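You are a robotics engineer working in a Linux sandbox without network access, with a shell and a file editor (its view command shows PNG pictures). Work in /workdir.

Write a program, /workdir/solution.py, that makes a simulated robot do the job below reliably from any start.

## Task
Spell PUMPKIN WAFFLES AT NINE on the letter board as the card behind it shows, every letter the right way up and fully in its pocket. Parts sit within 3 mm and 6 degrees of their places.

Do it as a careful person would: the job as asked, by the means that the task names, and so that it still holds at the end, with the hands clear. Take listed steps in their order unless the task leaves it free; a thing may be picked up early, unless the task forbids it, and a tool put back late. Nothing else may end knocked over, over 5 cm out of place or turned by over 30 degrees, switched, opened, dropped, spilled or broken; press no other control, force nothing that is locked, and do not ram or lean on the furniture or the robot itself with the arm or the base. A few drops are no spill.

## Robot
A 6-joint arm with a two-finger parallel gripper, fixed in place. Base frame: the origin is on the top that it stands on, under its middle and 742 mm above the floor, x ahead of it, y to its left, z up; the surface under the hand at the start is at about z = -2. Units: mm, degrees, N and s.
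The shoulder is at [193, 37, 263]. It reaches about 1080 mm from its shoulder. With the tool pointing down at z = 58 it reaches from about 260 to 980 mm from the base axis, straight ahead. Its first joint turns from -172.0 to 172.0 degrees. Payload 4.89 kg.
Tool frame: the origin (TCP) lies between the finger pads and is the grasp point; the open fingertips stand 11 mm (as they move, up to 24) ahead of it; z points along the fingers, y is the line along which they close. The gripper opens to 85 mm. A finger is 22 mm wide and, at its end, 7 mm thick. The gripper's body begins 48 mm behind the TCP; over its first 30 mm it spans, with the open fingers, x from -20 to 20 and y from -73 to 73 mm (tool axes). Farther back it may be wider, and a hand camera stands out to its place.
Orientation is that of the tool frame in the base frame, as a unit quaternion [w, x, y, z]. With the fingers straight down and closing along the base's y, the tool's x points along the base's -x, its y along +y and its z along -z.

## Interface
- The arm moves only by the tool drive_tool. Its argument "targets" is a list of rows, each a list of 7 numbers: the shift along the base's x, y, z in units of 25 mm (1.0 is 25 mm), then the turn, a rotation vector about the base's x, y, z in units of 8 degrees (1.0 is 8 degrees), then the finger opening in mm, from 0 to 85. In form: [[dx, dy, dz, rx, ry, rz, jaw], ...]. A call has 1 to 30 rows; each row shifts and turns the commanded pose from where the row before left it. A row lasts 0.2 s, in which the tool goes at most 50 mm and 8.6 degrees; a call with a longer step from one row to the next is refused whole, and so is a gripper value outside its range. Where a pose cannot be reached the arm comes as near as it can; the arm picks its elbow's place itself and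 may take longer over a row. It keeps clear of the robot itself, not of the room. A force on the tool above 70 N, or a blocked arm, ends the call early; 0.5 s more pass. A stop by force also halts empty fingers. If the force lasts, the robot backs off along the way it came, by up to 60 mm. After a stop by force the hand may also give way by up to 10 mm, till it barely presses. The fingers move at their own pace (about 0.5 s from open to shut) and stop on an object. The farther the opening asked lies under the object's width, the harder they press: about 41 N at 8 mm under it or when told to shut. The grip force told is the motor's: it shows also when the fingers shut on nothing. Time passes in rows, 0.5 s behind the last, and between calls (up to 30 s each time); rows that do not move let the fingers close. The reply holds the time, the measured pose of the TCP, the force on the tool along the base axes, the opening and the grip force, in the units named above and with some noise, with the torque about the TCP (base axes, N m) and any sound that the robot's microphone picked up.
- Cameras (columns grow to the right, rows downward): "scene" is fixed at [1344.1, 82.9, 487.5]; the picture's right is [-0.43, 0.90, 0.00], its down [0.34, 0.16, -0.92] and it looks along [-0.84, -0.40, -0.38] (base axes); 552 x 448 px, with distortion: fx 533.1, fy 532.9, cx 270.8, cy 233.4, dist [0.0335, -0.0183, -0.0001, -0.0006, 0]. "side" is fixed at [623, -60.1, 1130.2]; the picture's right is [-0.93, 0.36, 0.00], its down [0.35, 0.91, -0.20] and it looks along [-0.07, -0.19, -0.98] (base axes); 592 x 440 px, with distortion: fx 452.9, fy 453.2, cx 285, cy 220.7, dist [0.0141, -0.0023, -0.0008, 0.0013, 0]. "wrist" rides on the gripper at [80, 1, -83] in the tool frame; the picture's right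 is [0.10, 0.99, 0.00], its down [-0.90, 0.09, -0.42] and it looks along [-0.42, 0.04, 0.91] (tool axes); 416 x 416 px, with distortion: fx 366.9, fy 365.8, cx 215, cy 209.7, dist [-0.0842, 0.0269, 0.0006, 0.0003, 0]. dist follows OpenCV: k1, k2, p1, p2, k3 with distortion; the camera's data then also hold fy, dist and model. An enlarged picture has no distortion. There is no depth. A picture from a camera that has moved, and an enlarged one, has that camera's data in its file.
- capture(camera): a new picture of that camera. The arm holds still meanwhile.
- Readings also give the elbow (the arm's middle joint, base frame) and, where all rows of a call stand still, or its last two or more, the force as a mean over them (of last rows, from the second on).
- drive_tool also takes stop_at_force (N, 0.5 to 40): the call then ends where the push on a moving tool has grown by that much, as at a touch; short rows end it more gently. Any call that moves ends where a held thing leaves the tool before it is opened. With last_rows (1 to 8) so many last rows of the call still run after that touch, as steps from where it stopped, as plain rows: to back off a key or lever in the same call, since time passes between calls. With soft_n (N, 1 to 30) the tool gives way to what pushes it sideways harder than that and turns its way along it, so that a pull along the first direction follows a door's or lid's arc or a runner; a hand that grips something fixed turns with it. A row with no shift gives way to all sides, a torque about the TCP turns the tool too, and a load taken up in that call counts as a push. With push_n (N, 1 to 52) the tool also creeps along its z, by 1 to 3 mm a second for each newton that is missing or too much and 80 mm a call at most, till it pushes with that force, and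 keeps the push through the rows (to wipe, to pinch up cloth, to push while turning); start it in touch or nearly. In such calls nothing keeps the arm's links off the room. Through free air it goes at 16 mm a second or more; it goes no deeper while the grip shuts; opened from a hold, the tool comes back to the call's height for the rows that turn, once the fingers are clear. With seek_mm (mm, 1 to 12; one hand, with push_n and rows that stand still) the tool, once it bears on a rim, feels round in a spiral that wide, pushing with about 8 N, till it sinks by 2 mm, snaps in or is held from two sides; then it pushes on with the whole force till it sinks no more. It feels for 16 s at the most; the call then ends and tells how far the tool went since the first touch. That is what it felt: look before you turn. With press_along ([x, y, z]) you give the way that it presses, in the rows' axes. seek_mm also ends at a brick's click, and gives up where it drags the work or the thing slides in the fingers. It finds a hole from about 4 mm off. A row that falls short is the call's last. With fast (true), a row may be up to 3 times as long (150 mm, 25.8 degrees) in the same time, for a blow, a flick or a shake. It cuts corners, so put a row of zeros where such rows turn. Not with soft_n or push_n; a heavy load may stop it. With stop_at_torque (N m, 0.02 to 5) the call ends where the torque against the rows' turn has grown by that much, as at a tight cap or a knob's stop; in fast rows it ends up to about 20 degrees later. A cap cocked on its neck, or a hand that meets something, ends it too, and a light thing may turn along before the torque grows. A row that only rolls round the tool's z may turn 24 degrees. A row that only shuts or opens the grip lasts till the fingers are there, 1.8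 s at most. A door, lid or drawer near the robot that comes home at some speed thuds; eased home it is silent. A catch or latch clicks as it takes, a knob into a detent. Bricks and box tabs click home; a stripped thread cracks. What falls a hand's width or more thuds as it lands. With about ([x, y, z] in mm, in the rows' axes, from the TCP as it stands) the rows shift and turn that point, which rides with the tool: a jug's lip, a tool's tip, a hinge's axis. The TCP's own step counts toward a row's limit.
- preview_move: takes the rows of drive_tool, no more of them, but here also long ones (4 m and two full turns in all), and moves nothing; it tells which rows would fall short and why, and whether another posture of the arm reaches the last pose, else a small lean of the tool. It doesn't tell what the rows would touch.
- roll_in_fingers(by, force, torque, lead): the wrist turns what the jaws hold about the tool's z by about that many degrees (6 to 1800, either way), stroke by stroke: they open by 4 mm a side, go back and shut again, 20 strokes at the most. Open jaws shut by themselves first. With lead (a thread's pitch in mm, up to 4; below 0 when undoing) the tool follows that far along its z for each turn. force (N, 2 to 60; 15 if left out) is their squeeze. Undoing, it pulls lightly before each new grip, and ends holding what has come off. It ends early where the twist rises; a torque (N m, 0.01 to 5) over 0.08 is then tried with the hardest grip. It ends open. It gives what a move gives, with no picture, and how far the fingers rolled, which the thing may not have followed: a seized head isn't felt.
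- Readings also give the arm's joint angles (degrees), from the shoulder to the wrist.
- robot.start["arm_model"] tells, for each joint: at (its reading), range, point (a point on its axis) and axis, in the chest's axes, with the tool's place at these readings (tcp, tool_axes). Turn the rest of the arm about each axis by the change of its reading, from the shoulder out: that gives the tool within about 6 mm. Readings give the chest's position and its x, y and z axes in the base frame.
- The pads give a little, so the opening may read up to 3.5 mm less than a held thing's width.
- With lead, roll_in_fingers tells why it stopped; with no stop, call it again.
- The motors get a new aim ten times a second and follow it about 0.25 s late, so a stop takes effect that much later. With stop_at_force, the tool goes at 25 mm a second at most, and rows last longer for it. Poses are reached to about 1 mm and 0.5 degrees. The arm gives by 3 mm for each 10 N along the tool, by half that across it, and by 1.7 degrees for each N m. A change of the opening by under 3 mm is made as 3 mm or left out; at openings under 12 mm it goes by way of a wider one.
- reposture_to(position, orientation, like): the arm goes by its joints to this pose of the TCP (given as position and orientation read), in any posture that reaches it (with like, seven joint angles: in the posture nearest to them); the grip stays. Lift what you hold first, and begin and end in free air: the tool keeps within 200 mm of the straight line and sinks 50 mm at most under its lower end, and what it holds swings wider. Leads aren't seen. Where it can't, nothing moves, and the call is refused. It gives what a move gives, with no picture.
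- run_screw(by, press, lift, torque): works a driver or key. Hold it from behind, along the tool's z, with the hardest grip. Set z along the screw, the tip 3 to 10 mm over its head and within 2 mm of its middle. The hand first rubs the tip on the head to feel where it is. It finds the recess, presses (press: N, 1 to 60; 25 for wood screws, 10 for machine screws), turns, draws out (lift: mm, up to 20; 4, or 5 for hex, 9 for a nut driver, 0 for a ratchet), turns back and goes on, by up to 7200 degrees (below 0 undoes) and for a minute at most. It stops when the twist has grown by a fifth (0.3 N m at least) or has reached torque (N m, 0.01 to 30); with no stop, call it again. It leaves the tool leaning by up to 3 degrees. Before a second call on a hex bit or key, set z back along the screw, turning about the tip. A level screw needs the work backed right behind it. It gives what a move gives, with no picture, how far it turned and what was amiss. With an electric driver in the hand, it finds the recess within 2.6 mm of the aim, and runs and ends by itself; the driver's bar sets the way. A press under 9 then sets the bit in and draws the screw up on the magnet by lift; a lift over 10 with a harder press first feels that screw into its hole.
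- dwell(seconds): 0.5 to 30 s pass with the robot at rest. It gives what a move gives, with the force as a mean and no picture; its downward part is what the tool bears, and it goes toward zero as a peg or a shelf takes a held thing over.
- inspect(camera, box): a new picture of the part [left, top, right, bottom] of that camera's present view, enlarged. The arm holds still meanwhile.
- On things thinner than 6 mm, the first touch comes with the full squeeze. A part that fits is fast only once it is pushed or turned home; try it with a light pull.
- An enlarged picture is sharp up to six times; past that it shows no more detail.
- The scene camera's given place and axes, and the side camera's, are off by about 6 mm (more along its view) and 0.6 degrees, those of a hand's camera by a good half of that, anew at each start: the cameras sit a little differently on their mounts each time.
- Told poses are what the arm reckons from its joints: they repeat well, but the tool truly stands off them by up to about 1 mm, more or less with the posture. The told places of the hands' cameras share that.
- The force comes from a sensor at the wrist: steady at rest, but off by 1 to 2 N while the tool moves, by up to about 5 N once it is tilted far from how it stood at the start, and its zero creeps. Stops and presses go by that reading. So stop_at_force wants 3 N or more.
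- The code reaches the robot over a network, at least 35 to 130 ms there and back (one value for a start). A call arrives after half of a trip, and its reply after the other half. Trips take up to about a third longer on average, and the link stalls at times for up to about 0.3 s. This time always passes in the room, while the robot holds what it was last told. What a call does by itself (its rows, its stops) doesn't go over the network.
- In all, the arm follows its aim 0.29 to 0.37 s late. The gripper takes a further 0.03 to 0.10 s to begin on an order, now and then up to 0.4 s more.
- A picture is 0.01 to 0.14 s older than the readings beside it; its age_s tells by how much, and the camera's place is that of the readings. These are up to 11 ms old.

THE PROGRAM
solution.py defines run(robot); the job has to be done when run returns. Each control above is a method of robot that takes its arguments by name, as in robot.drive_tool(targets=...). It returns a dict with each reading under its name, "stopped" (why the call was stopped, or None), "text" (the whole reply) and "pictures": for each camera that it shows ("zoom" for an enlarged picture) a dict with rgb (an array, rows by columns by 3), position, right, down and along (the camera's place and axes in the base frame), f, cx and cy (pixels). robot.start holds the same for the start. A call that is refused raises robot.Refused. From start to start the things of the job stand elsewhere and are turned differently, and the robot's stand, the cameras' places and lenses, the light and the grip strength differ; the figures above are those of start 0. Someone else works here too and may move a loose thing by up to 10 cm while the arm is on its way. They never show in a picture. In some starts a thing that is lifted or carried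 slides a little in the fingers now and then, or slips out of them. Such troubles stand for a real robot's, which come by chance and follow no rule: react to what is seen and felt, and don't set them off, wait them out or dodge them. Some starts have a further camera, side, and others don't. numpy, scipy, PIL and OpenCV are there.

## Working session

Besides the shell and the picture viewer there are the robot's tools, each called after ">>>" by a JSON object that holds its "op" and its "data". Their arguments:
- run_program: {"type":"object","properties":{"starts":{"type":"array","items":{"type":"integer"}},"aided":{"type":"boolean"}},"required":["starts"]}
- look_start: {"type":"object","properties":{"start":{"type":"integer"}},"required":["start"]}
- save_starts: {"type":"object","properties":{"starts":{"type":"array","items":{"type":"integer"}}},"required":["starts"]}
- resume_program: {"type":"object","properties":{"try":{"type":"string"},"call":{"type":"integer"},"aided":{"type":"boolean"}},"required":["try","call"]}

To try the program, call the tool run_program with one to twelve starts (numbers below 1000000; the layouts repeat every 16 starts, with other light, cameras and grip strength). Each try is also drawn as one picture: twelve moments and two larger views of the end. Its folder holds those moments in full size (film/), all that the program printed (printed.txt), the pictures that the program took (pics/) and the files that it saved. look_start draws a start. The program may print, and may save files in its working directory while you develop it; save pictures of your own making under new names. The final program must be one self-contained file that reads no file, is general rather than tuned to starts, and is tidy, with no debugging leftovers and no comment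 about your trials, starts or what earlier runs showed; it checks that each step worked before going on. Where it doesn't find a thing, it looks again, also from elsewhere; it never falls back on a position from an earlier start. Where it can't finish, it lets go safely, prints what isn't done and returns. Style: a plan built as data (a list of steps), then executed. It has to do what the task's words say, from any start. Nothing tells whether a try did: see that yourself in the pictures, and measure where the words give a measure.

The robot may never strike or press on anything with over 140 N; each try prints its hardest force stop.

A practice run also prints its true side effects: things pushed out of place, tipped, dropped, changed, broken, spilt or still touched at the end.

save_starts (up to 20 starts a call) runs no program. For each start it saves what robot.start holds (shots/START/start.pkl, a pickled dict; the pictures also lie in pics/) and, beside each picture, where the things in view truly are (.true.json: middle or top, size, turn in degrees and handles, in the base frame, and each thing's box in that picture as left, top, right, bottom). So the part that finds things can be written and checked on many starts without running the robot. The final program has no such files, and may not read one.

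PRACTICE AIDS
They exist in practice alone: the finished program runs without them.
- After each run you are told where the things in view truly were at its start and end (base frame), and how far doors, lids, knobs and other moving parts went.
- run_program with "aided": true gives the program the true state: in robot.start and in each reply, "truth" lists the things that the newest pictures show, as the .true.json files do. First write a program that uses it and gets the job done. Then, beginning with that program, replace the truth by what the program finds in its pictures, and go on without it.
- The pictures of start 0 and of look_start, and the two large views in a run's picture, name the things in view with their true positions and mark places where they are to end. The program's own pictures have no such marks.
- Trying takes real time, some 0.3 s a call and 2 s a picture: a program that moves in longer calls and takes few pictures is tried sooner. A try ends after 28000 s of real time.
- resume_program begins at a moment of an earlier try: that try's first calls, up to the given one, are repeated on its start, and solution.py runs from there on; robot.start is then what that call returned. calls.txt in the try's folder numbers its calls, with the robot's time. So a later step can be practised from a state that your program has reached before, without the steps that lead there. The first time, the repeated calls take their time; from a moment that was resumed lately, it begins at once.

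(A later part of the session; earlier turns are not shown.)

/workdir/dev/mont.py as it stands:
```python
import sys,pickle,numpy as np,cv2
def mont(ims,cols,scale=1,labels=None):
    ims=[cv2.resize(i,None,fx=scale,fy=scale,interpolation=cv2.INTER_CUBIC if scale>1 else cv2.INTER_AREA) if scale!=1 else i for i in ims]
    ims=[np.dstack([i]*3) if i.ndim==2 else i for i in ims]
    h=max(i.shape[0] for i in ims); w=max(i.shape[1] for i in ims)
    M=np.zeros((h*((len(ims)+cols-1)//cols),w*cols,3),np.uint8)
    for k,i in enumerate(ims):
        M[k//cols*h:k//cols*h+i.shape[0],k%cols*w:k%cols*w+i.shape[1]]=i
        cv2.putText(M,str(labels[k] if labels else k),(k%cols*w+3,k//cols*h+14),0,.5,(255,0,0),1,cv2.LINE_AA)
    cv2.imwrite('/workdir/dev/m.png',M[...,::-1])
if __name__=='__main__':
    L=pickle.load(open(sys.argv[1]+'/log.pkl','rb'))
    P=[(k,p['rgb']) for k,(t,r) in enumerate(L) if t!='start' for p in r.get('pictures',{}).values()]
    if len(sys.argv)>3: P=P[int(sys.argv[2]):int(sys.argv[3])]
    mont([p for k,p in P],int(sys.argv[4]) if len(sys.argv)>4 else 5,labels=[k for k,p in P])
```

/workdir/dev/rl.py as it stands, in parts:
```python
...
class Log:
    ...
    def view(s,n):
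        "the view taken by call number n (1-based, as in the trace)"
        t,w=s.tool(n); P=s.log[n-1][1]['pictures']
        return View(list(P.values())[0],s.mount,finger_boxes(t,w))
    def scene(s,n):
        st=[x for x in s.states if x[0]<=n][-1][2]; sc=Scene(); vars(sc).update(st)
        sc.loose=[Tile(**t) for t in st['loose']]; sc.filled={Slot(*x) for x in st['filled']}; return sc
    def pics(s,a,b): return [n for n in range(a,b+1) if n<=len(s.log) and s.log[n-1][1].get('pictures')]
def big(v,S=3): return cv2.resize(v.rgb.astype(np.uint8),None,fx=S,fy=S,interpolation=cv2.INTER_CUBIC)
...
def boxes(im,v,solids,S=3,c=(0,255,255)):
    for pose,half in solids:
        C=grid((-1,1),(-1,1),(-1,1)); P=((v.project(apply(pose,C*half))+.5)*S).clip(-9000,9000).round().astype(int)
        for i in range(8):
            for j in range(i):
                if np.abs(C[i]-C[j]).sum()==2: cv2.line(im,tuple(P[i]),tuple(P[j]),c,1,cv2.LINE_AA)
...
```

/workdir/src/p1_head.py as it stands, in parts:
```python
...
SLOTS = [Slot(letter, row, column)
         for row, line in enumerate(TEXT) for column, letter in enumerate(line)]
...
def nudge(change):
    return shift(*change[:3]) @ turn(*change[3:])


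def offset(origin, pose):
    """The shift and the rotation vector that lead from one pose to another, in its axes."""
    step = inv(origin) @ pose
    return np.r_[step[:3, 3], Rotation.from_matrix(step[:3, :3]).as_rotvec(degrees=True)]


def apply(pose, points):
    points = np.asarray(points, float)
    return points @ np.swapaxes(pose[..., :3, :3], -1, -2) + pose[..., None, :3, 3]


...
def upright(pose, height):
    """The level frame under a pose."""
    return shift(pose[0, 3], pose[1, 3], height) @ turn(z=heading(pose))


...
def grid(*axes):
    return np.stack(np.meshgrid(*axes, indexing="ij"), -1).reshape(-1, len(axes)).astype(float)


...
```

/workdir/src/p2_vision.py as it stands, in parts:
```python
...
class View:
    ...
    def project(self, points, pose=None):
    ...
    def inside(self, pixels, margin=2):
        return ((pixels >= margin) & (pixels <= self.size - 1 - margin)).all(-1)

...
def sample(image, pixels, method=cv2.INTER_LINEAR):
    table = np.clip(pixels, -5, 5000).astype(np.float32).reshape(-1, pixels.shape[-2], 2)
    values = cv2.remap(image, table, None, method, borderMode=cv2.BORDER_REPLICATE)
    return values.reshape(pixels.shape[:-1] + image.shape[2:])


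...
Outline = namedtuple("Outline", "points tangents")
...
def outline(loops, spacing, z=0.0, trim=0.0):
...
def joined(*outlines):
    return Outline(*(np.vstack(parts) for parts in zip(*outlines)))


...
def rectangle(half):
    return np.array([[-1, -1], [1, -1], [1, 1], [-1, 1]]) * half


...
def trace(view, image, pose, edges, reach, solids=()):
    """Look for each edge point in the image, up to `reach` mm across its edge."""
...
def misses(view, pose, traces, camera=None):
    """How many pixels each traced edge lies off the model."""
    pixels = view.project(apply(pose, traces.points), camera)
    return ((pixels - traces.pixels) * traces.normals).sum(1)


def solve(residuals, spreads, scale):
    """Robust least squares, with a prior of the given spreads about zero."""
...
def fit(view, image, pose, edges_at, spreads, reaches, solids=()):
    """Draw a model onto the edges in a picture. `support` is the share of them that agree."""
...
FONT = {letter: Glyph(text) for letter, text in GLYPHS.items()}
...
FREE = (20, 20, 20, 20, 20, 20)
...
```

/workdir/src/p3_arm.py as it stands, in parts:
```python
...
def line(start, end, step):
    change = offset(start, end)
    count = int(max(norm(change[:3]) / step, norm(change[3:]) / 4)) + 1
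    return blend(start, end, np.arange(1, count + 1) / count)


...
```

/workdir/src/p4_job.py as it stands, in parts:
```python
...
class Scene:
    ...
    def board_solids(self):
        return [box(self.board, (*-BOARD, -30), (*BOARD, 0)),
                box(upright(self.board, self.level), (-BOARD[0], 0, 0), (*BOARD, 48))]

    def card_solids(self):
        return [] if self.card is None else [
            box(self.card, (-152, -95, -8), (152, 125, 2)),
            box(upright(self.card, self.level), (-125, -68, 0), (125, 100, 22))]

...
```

View /workdir/dev/m.png

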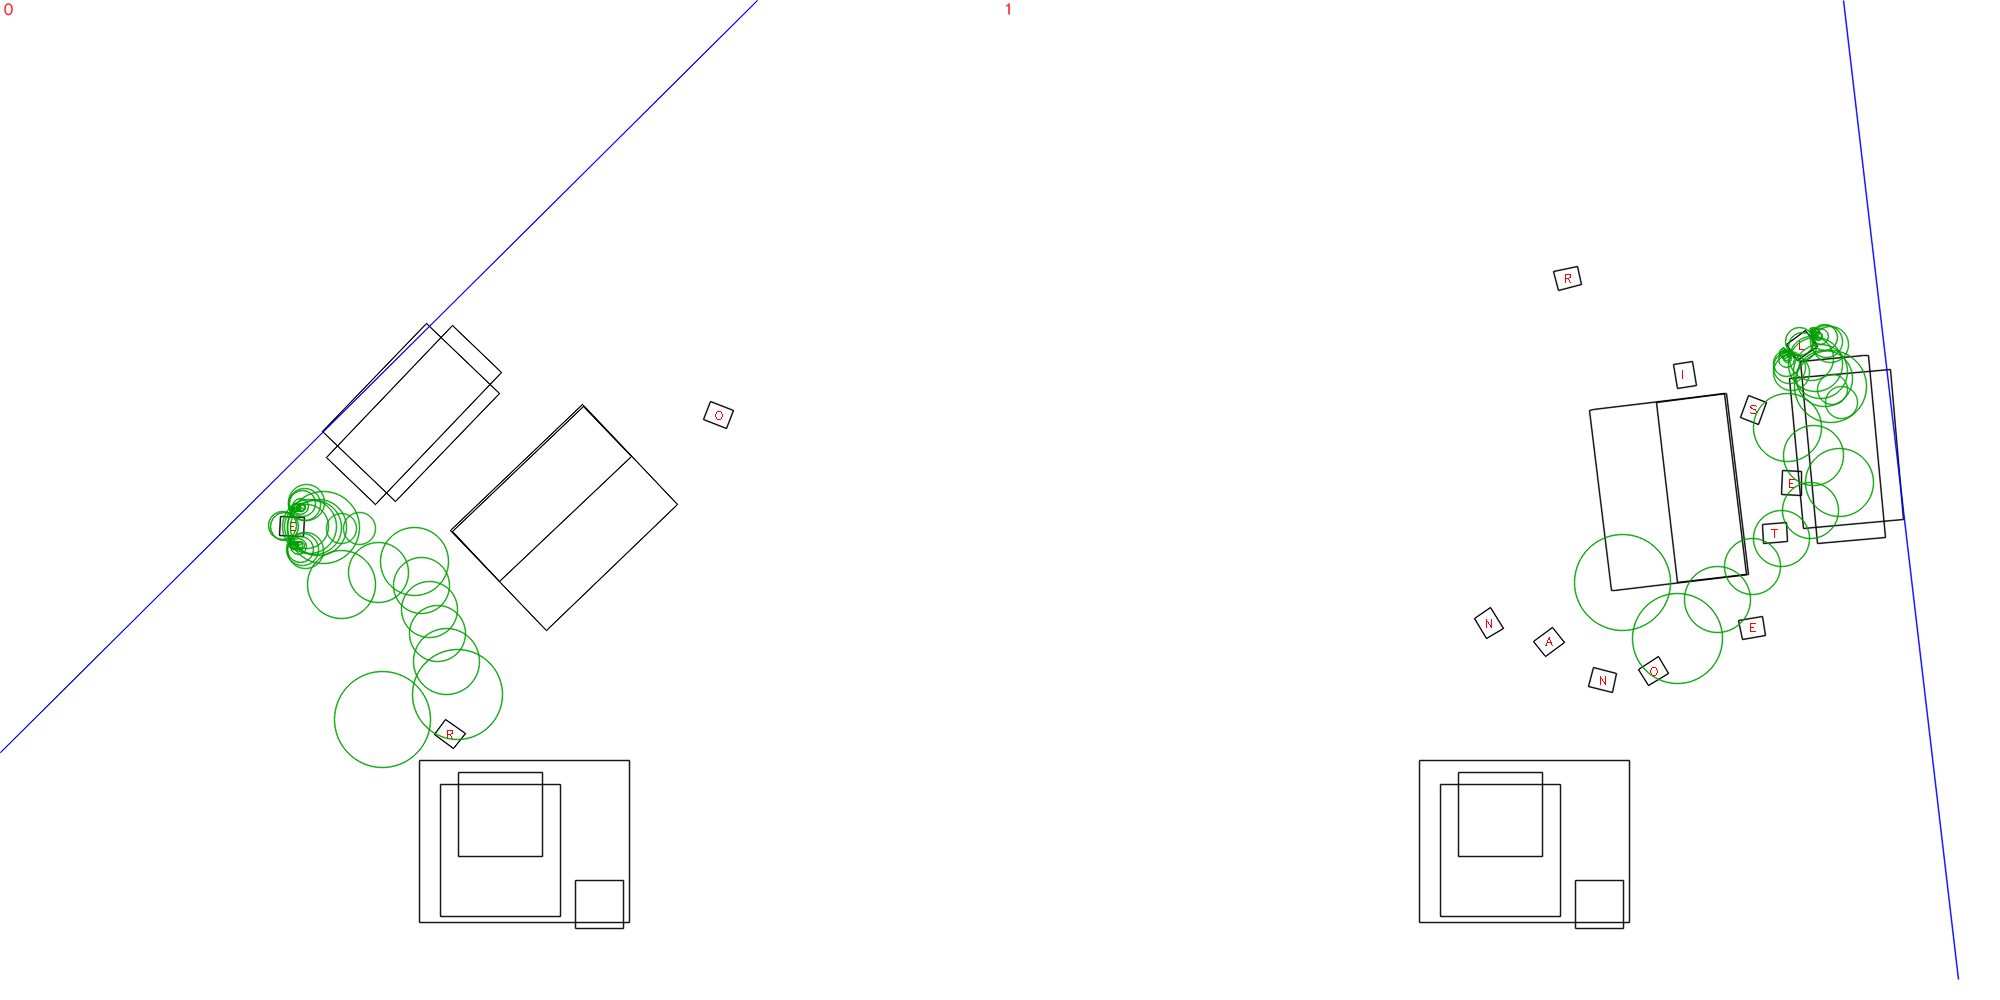

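```bash
cd /workdir/dev; cat > t11.py <<'EOF'
from rl import *
ims=[]
for run in ('10_3','10_1','10_2'):
    L=Log(run); sc=L.scene(330); k=0
    for n in L.pics(5,520):
        if 'wrist' not in L.log[n-1][1]['pictures']: continue
        v=L.view(n); C=apply(sc.card,[[-150,-88,0],[150,-88,0],[150,122,0],[-150,122,0]])
        ins=v.inside(v.project(C),25)&(norm(C-v.eye,axis=1)<(520 if n<60 else 330))
        if ins.sum()>=1 and k<(6 if run=='10_3' else 3) and n not in (8,):
            im=big(v,2); boxes(im,v,sc.card_solids(),2,(255,0,0)); ims.append(im); k+=1
            cv2.putText(im,f'{run} {n}',(300,20),0,.7,(255,255,255),2)
mont(ims,4,.6)
EOF
python3 t11.py
```

```text
(no output)
```

View /workdir/dev/m.png

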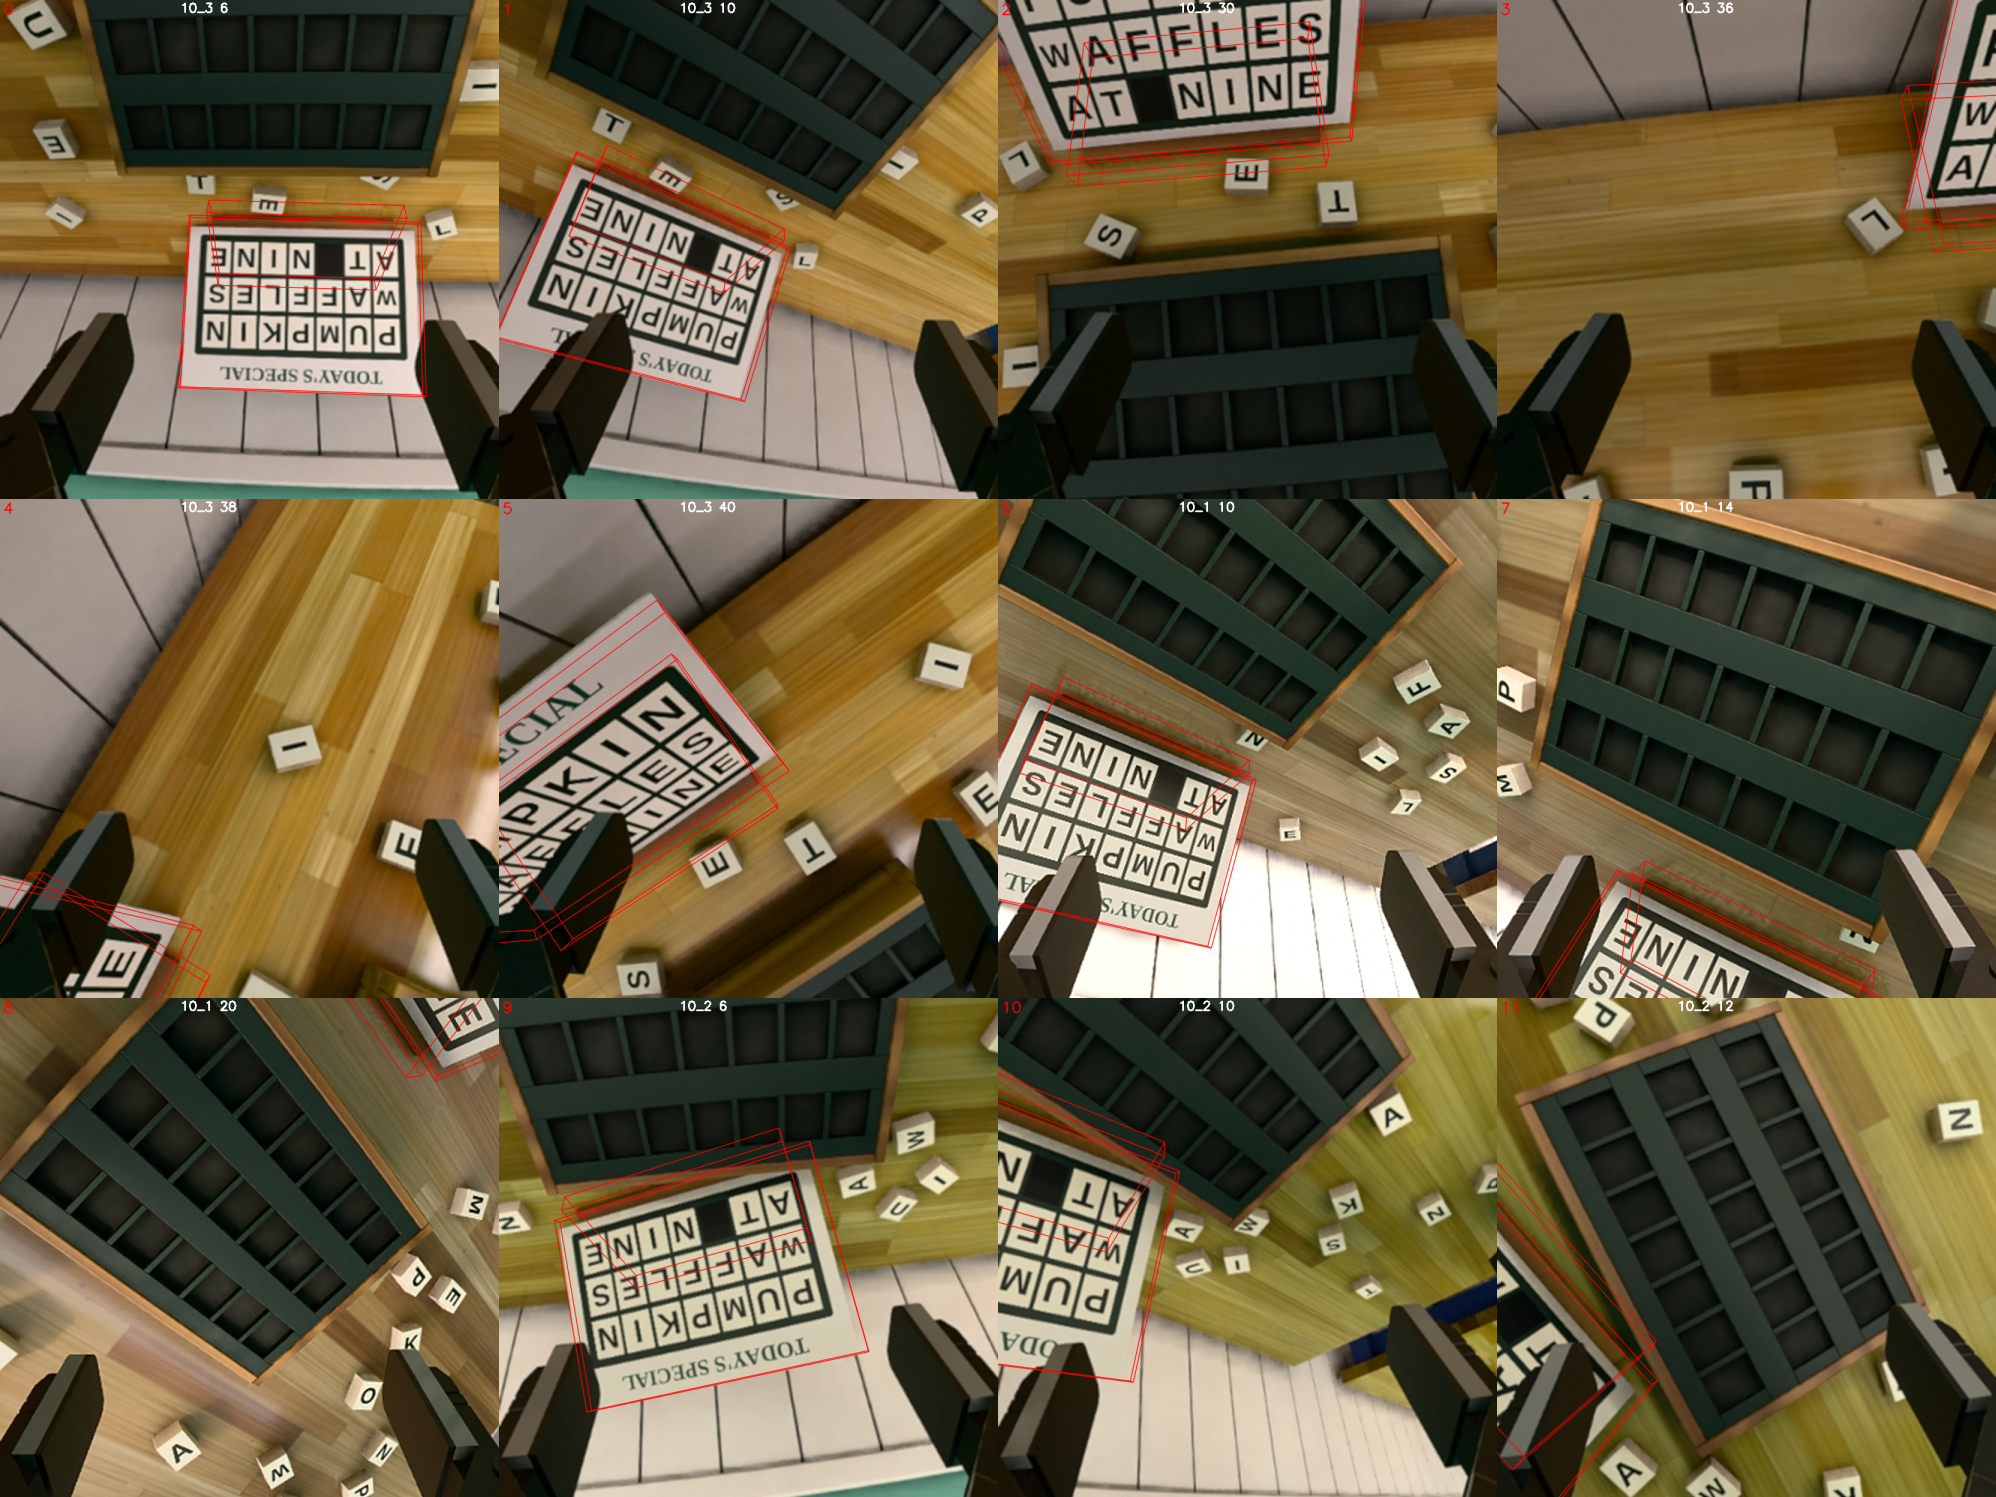

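```bash
cd /workdir/dev; cat > t12.py <<'EOF'
from rl import *
def model(px,py,g,w,h):
    P=[]
    for s in SLOTS:
        if s.letter==' ': continue
        c=np.array([px*(s.column-3),py*(1-s.row),0])
        e=FONT[s.letter].edges; P.append(Outline(e.points[::2]*[g,g,0]+c,e.tangents[::2]))
        e=outline([rectangle((16,20.5))[::-1]],6,trim=3); P.append(Outline(e.points*[w/16,h/20.5,0]+c,e.tangents))
    return joined(*P)
x0=np.array([36.6,48.4,1.04,16,20.5]); ims=[]
for run,ns in (('10_3',(6,8,10,30,40)),('10_1',(6,8,10,14)),('10_2',(6,8,10,12)),('9',(6,8,10))):
    L=Log(run); sc=L.scene(330); card=sc.card; x=x0.copy(); V=[L.view(n) for n in ns]
    card=fit(V[0],V[0].grey,card,lambda p:model(*x),FREE,(6,4,2,2,1.5)).pose
    for reach in (5,4,3,2,1.5,1.5):
        E=model(*x); T=[]
        for v in V:
            t=trace(v,v.grey,card,Outline(E.points,E.tangents),reach,sc.board_solids())
            idx=[int(np.argmin(norm(E.points-p,axis=1))) for p in t.points]; T.append((v,t,np.array(idx,int)))
        def res(d):
            P=model(*(x+d[6:]*[1,1,.1,1,1])).points
            return np.concatenate([misses(v,card@nudge(d[:6]),t._replace(points=P[i])) for v,t,i in T if len(i)])
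        d=solve(res,np.full(11,10),max(.4,reach/4)); card=card@nudge(d[:6]); x=x+d[6:]*[1,1,.1,1,1]
    print(run,x,'height',card[2,3]-sc.level,'tilt',offset(upright(card,0),card)[3:],'moved',offset(sc.card,card),np.median(abs(res(np.zeros(11)))))
    if run=='10_3':
        for v in (V[0],V[3],V[4]):
            G=grid(np.arange(140,-120,-.4),np.arange(-170,170,.4),[0])[:,[1,0,2]].reshape(650,850,3); im=sample(v.rgb,v.project(apply(card,G.reshape(-1,3)).reshape(G.shape))).astype(np.uint8)
            for u in (-150,150): cv2.line(im,(int((u+170)/.4),0),(int((u+170)/.4),650),(255,0,0))
            for w in (-88,122): cv2.line(im,(0,int((140-w)/.4)),(850,int((140-w)/.4)),(255,0,0))
            ims.append(im)
        U=upright(card,sc.level+0)
        for v in (V[0],V[3],V[4]):
            G=grid(np.arange(140,-120,-.4),np.arange(-170,170,.4),[0])[:,[1,0,2]].reshape(650,850,3); im=sample(v.rgb,v.project(apply(U,G.reshape(-1,3)).reshape(G.shape)))
            im=(255*(im/255)**.6).astype(np.uint8)
            for u in (-120,120): cv2.line(im,(int((u+170)/.4),0),(int((u+170)/.4),650),(255,0,0))
            for w in (-40,-50,-60): cv2.line(im,(0,int((140-w)/.4)),(850,int((140-w)/.4)),(255,0,0))
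            ims.append(im); print('eye',apply(inv(U),[v.eye]))
mont(ims,3,.78)
EOF
python3 t12.py
```

```text
10_3 [36.63 48.25  1.11 16.51 21.34] height 90.2099825570126 tilt [62.05  0.05 -0.03] moved [  1.47   5.24 -11.3    0.55   0.69   0.3 ] 0.22188346634613249
eye [[  38.88 -436.68  357.11]]
eye [[  56.22 -274.43  341.04]]
eye [[160.25 -27.33 367.92]]
10_1 [36.78 48.45  1.13 16.5  21.24] height 88.9045485783964 tilt [61.72 -0.16  0.1 ] moved [-2.33  2.98 -9.88  0.22 -0.07  0.17] 0.193731297301984
10_2 [36.53 48.21  1.1  16.57 21.41] height 90.74724154545274 tilt [61.91 -0.04  0.03] moved [ 5.02  4.97 -9.68  0.41 -1.3  -0.64] 0.16693742859106506
9 [36.47 48.17  1.11 16.39 21.11] height 90.53933610798026 tilt [62.1   0.06 -0.04] moved [ 4.8   1.3  -3.36  0.6  -0.85 -0.53] 0.14369489929264057
```

View /workdir/dev/m.png

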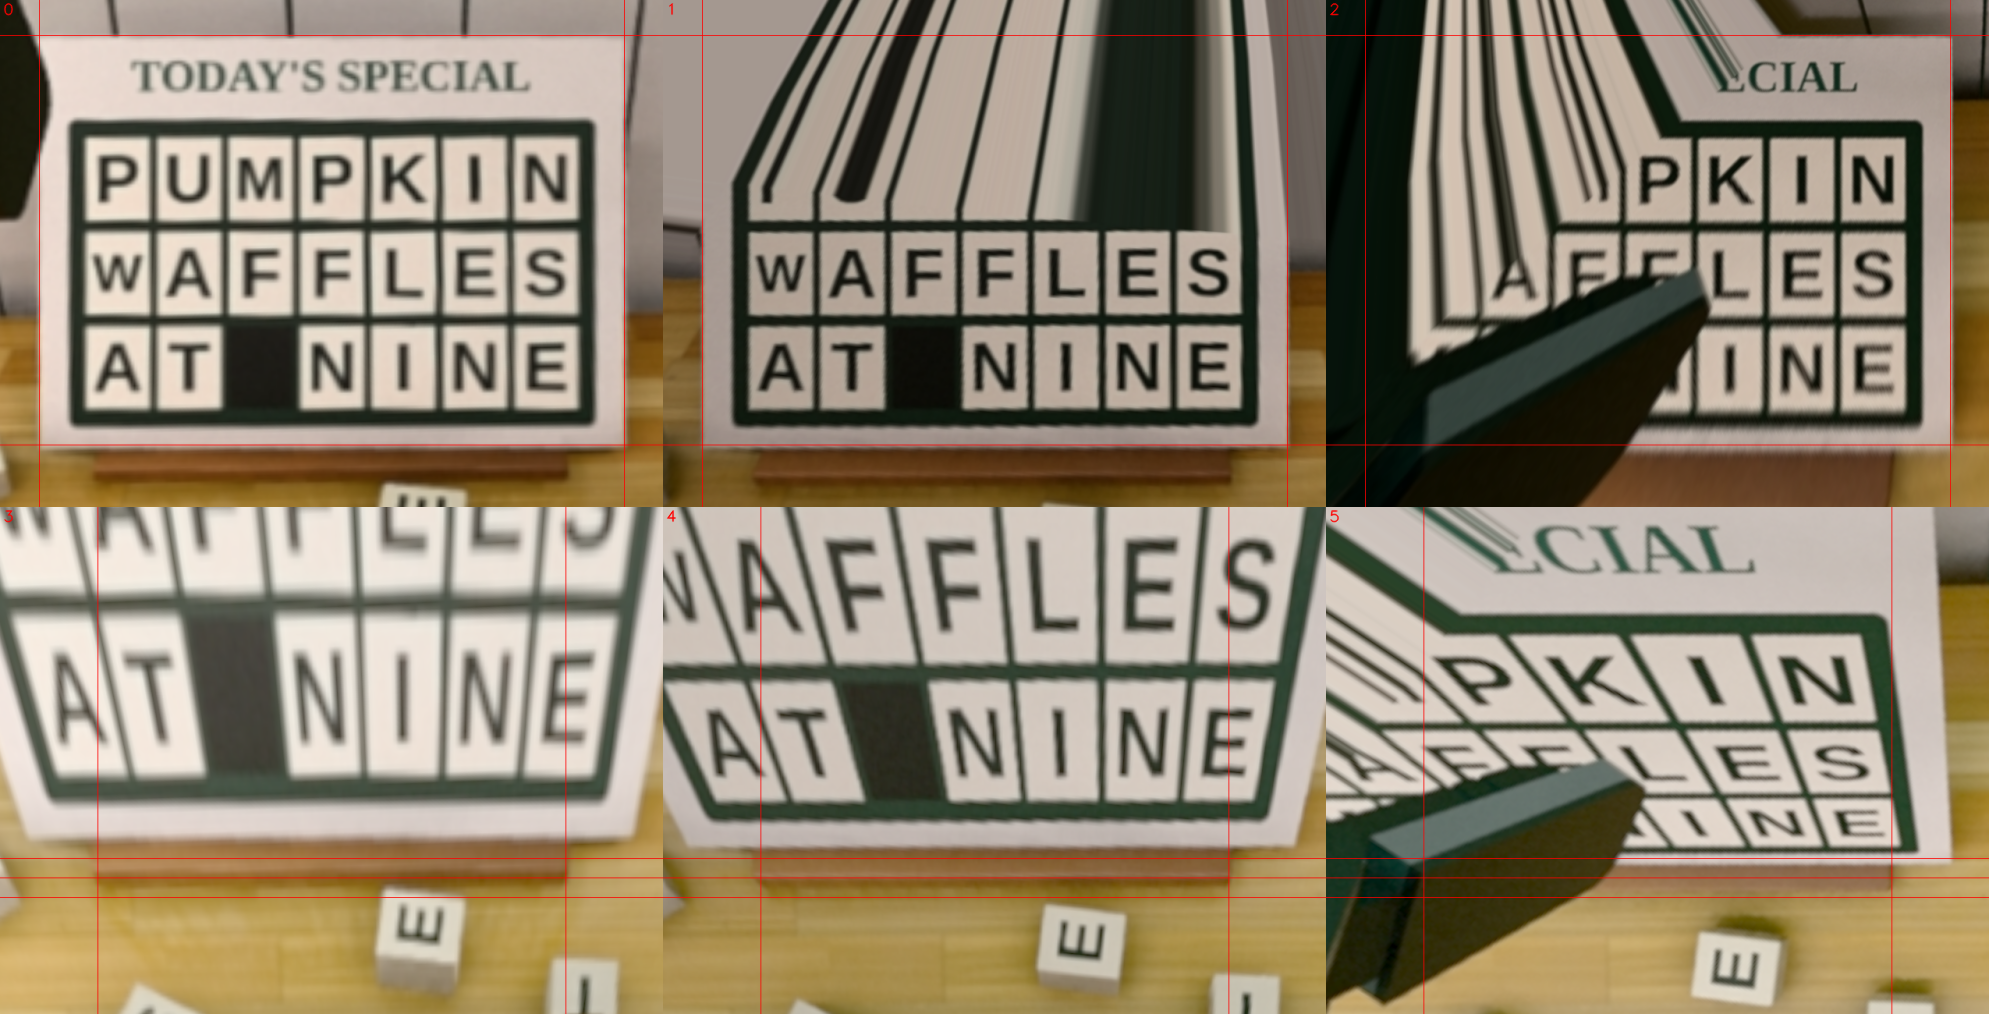

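```bash
cd /workdir && ls && wc -l src/*.py && cat src/p1_head.py | cut -c1-220
```

```text
dev
pics
runs
shots
solution.py
src
start0
  173 src/p1_head.py
  400 src/p2_vision.py
  203 src/p3_arm.py
  639 src/p4_job.py
 1415 total
"""Spell PUMPKIN WAFFLES AT NINE on the letter board.

The board, the card, the wall and the tiles are found by fitting their shapes to pictures.
Each tile is pinched by its upper and lower edge, measured in the fingers, lined up with its
pocket and lowered until it bears on the pocket's floor. A tile that can't be taken that way
is first set down on a free spot, face up. Units: mm, degrees, N. Poses are 4 x 4 matrices.
"""
from collections import Counter, namedtuple
from dataclasses import dataclass, replace
from itertools import product

import cv2
import numpy as np
from numpy.linalg import inv, norm
from scipy.optimize import minimize
from scipy.spatial import Delaunay
from scipy.spatial.transform import Rotation

# ------------------------------------------------------------------ the things of the job

TEXT = ("PUMPKIN", "WAFFLES", "AT NINE")

# A tile's frame: origin in its middle, y up the letter, z out of the lettered face.
TILE = np.array([16.0, 20.0, 9.0])      # half sizes
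TILE_BEVEL = 1.8

# The board's frame: origin in the middle of its top, y up the slope, z out of the top.
PITCH = np.array([38.0, 67.0])
POCKET = np.array([16.65, 20.6])        # half sizes
POCKET_DEPTH = 7.0
PANEL = np.array([142.4, 105.6])        # half sizes inside the wooden frame
BOARD = np.array([151.5, 114.5])        # half sizes outside it
BOARD_SLOPE = 12.0
BOARD_HEIGHT = 50.5                     # of its origin over the table

# The card's frame: origin in the middle of its grid of letters, z out of its front.
CARD_PITCH = np.array([36.6, 48.4])
CARD_SLOPE = 61.5
CARD_HEIGHT = 91.0

# Outlines of the printed letters in tenths of a mm, with the ink on the left hand.
GLYPHS = {
    "A": "-106,-107 -62,-107 -42,-49 40,-49 60,-107 104,-107 25,109 -27,109 / -32,-17 -1,76 "
         "30,-17",
    "E": "91,-106 91,-72 -40,-72 -40,-15 75,-15 75,19 -40,19 -40,75 85,76 85,110 -85,110 -85,-107",
    "F": "-76,-106 -30,-106 -30,-26 81,-26 81,8 -30,8 -30,76 84,76 84,110 -76,110",
    "I": "21,109 -24,110 -24,-107 21,-107",
    "K": "109,-107 9,18 102,110 49,110 -48,11 -48,110 -93,110 -93,-106 -48,-106 -48,-27 -21,-7 "
         "57,-107",
    "L": "87,-107 87,-72 -29,-72 -29,110 -75,110 -75,-107",
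    "M": "100,99 44,99 0,-45 -45,99 -100,99 -100,-97 -65,-97 -65,59 -15,-97 14,-97 64,59 64,-97 "
         "100,-97",
    "N": "91,110 50,110 52,-56 -42,110 -94,110 -94,-106 -54,-106 -55,58 38,-106 91,-106",
    "O": "70,89 51,99 30,107 -6,110 -34,106 -56,98 -73,87 -88,72 -102,43 -106,17 -106,-14 -98,-48 "
         "-87,-68 -71,-86 -42,-101 -14,-106 10,-106 30,-103 49,-96 68,-86 82,-71 92,-56 100,-34 "
         "104,-10 104,19 96,52 84,74 / -47,58 -28,71 -2,76 20,73 34,65 45,55 56,37 61,13 61,-7 "
         "56,-32 43,-56 22,-70 -7,-73 -27,-68 -44,-56 -58,-34 -63,-9 -63,13 -60,34",
    "P": "-85,-106 -40,-106 -40,-29 21,-29 42,-26 65,-16 79,-3 87,10 92,29 92,56 85,77 70,95 "
         "47,105 23,110 -85,110 / 17,76 34,70 43,61 47,49 47,32 41,18 32,10 17,5 -40,5 -40,76",
    "R": "105,-106 46,-17 75,-4 90,18 94,35 95,54 91,71 82,87 64,101 34,110 -95,110 -95,-106 "
         "-50,-106 -49,-24 4,-24 55,-106 / -49,10 -49,76 21,76 36,70 46,60 49,47 47,29 39,18 "
         "30,13 15,10",
    "S": "-70,-90 -51,-99 -27,-106 14,-107 50,-99 69,-89 80,-77 87,-61 89,-38 86,-21 79,-8 67,3 "
         "46,13 -24,30 -37,39 -41,48 -41,61 -35,71 -22,77 -4,80 15,78 26,73 35,65 41,52 84,59 "
         "75,82 59,99 28,109 -17,110 -54,102 -75,85 -83,67 -85,46 -81,30 -74,16 -62,6 -42,-4 "
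         "27,-20 41,-30 46,-41 45,-54 40,-64 28,-70 12,-74 -13,-74 -31,-69 -44,-59 -52,-42 "
         "-95,-49 -86,-72",
    "T": "92,110 -94,110 -94,75 -23,75 -23,-107 21,-107 21,75 92,75",
    "U": "92,110 47,110 47,-24 45,-38 40,-50 30,-63 19,-69 4,-72 -13,-72 -29,-67 -40,-57 -48,-42 "
         "-50,-24 -50,110 -95,110 -95,-41 -85,-70 -68,-90 -38,-103 -10,-107 14,-106 45,-98 64,-88 "
         "76,-76 87,-56 92,-30",
    "W": "-119,87 -76,-85 -33,-84 -2,49 28,-84 71,-84 115,87 80,87 49,-49 18,87 -22,87 -52,-50 "
         "-84,87",
}

Slot = namedtuple("Slot", "letter row column")
SLOTS = [Slot(letter, row, column)
         for row, line in enumerate(TEXT) for column, letter in enumerate(line)]


class Setback(Exception):
    """A step did not work out."""


# ------------------------------------------------------------------ geometry

def frame(position=(0, 0, 0), axes=np.eye(3)):
    """A pose, or a stack of poses, from positions and axes (as columns)."""
    position, axes = np.asarray(position, float), np.asarray(axes, float)
    pose = np.zeros(np.broadcast_shapes(position.shape[:-1], axes.shape[:-2]) + (4, 4))
    pose[..., :3, :3], pose[..., :3, 3], pose[..., 3, 3] = axes, position, 1
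    return pose


def shift(x=0.0, y=0.0, z=0.0):
    return frame(np.stack(np.broadcast_arrays(x, y, z), -1))


def turn(x=0.0, y=0.0, z=0.0):
    vector = np.stack(np.broadcast_arrays(x, y, z), -1).astype(float)
    return frame(axes=Rotation.from_rotvec(vector, degrees=True).as_matrix())


def nudge(change):
    return shift(*change[:3]) @ turn(*change[3:])


def offset(origin, pose):
    """The shift and the rotation vector that lead from one pose to another, in its axes."""
    step = inv(origin) @ pose
    return np.r_[step[:3, 3], Rotation.from_matrix(step[:3, :3]).as_rotvec(degrees=True)]


def apply(pose, points):
    points = np.asarray(points, float)
    return points @ np.swapaxes(pose[..., :3, :3], -1, -2) + pose[..., None, :3, 3]


def place(pose):
    return pose[..., :3, 3]


def heading(pose):
    return np.degrees(np.arctan2(pose[1, 0], pose[0, 0]))


def upright(pose, height):
    """The level frame under a pose."""
    return shift(pose[0, 3], pose[1, 3], height) @ turn(z=heading(pose))


def unit(vectors):
    return vectors / np.maximum(norm(vectors, axis=-1, keepdims=True), 1e-9)


def grid(*axes):
    return np.stack(np.meshgrid(*axes, indexing="ij"), -1).reshape(-1, len(axes)).astype(float)


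def box(pose, low, high):
    """A box between two corners given in a frame, as (pose of its middle, half sizes)."""
    low, high = np.array(low, float), np.array(high, float)
    return pose @ shift(*(low + high) / 2), np.abs(high - low) / 2


def grown(solids, margin):
    return [(pose, half + margin) for pose, half in solids]


def distance(solid, points):
    """How far points lie outside a box; negative inside."""
    pose, half = solid
    beyond = np.abs((points - place(pose)) @ pose[:3, :3]) - half
    return norm(np.maximum(beyond, 0), axis=-1) + np.minimum(beyond.max(-1), 0)


def hidden(solids, eye, points):
    """Which points have one of the boxes between them and the eye."""
    covered = np.zeros(points.shape[:-1], bool)
    for pose, half in solids:
        start = (eye - place(pose)) @ pose[:3, :3]
        ray = (points - eye) @ pose[:3, :3] + 1e-9
        first, second = (-half - start) / ray, (half - start) / ray
        enter, leave = np.minimum(first, second).max(-1), np.maximum(first, second).min(-1)
        covered |= (enter < leave) & (enter < 1) & (leave > 0)
    return covered


def seat(slot):
    """The pose of a tile that sits in a slot's pocket, in the board's frame."""
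    return shift(*PITCH * (slot.column - 3, 1 - slot.row), TILE[2] - POCKET_DEPTH)
```

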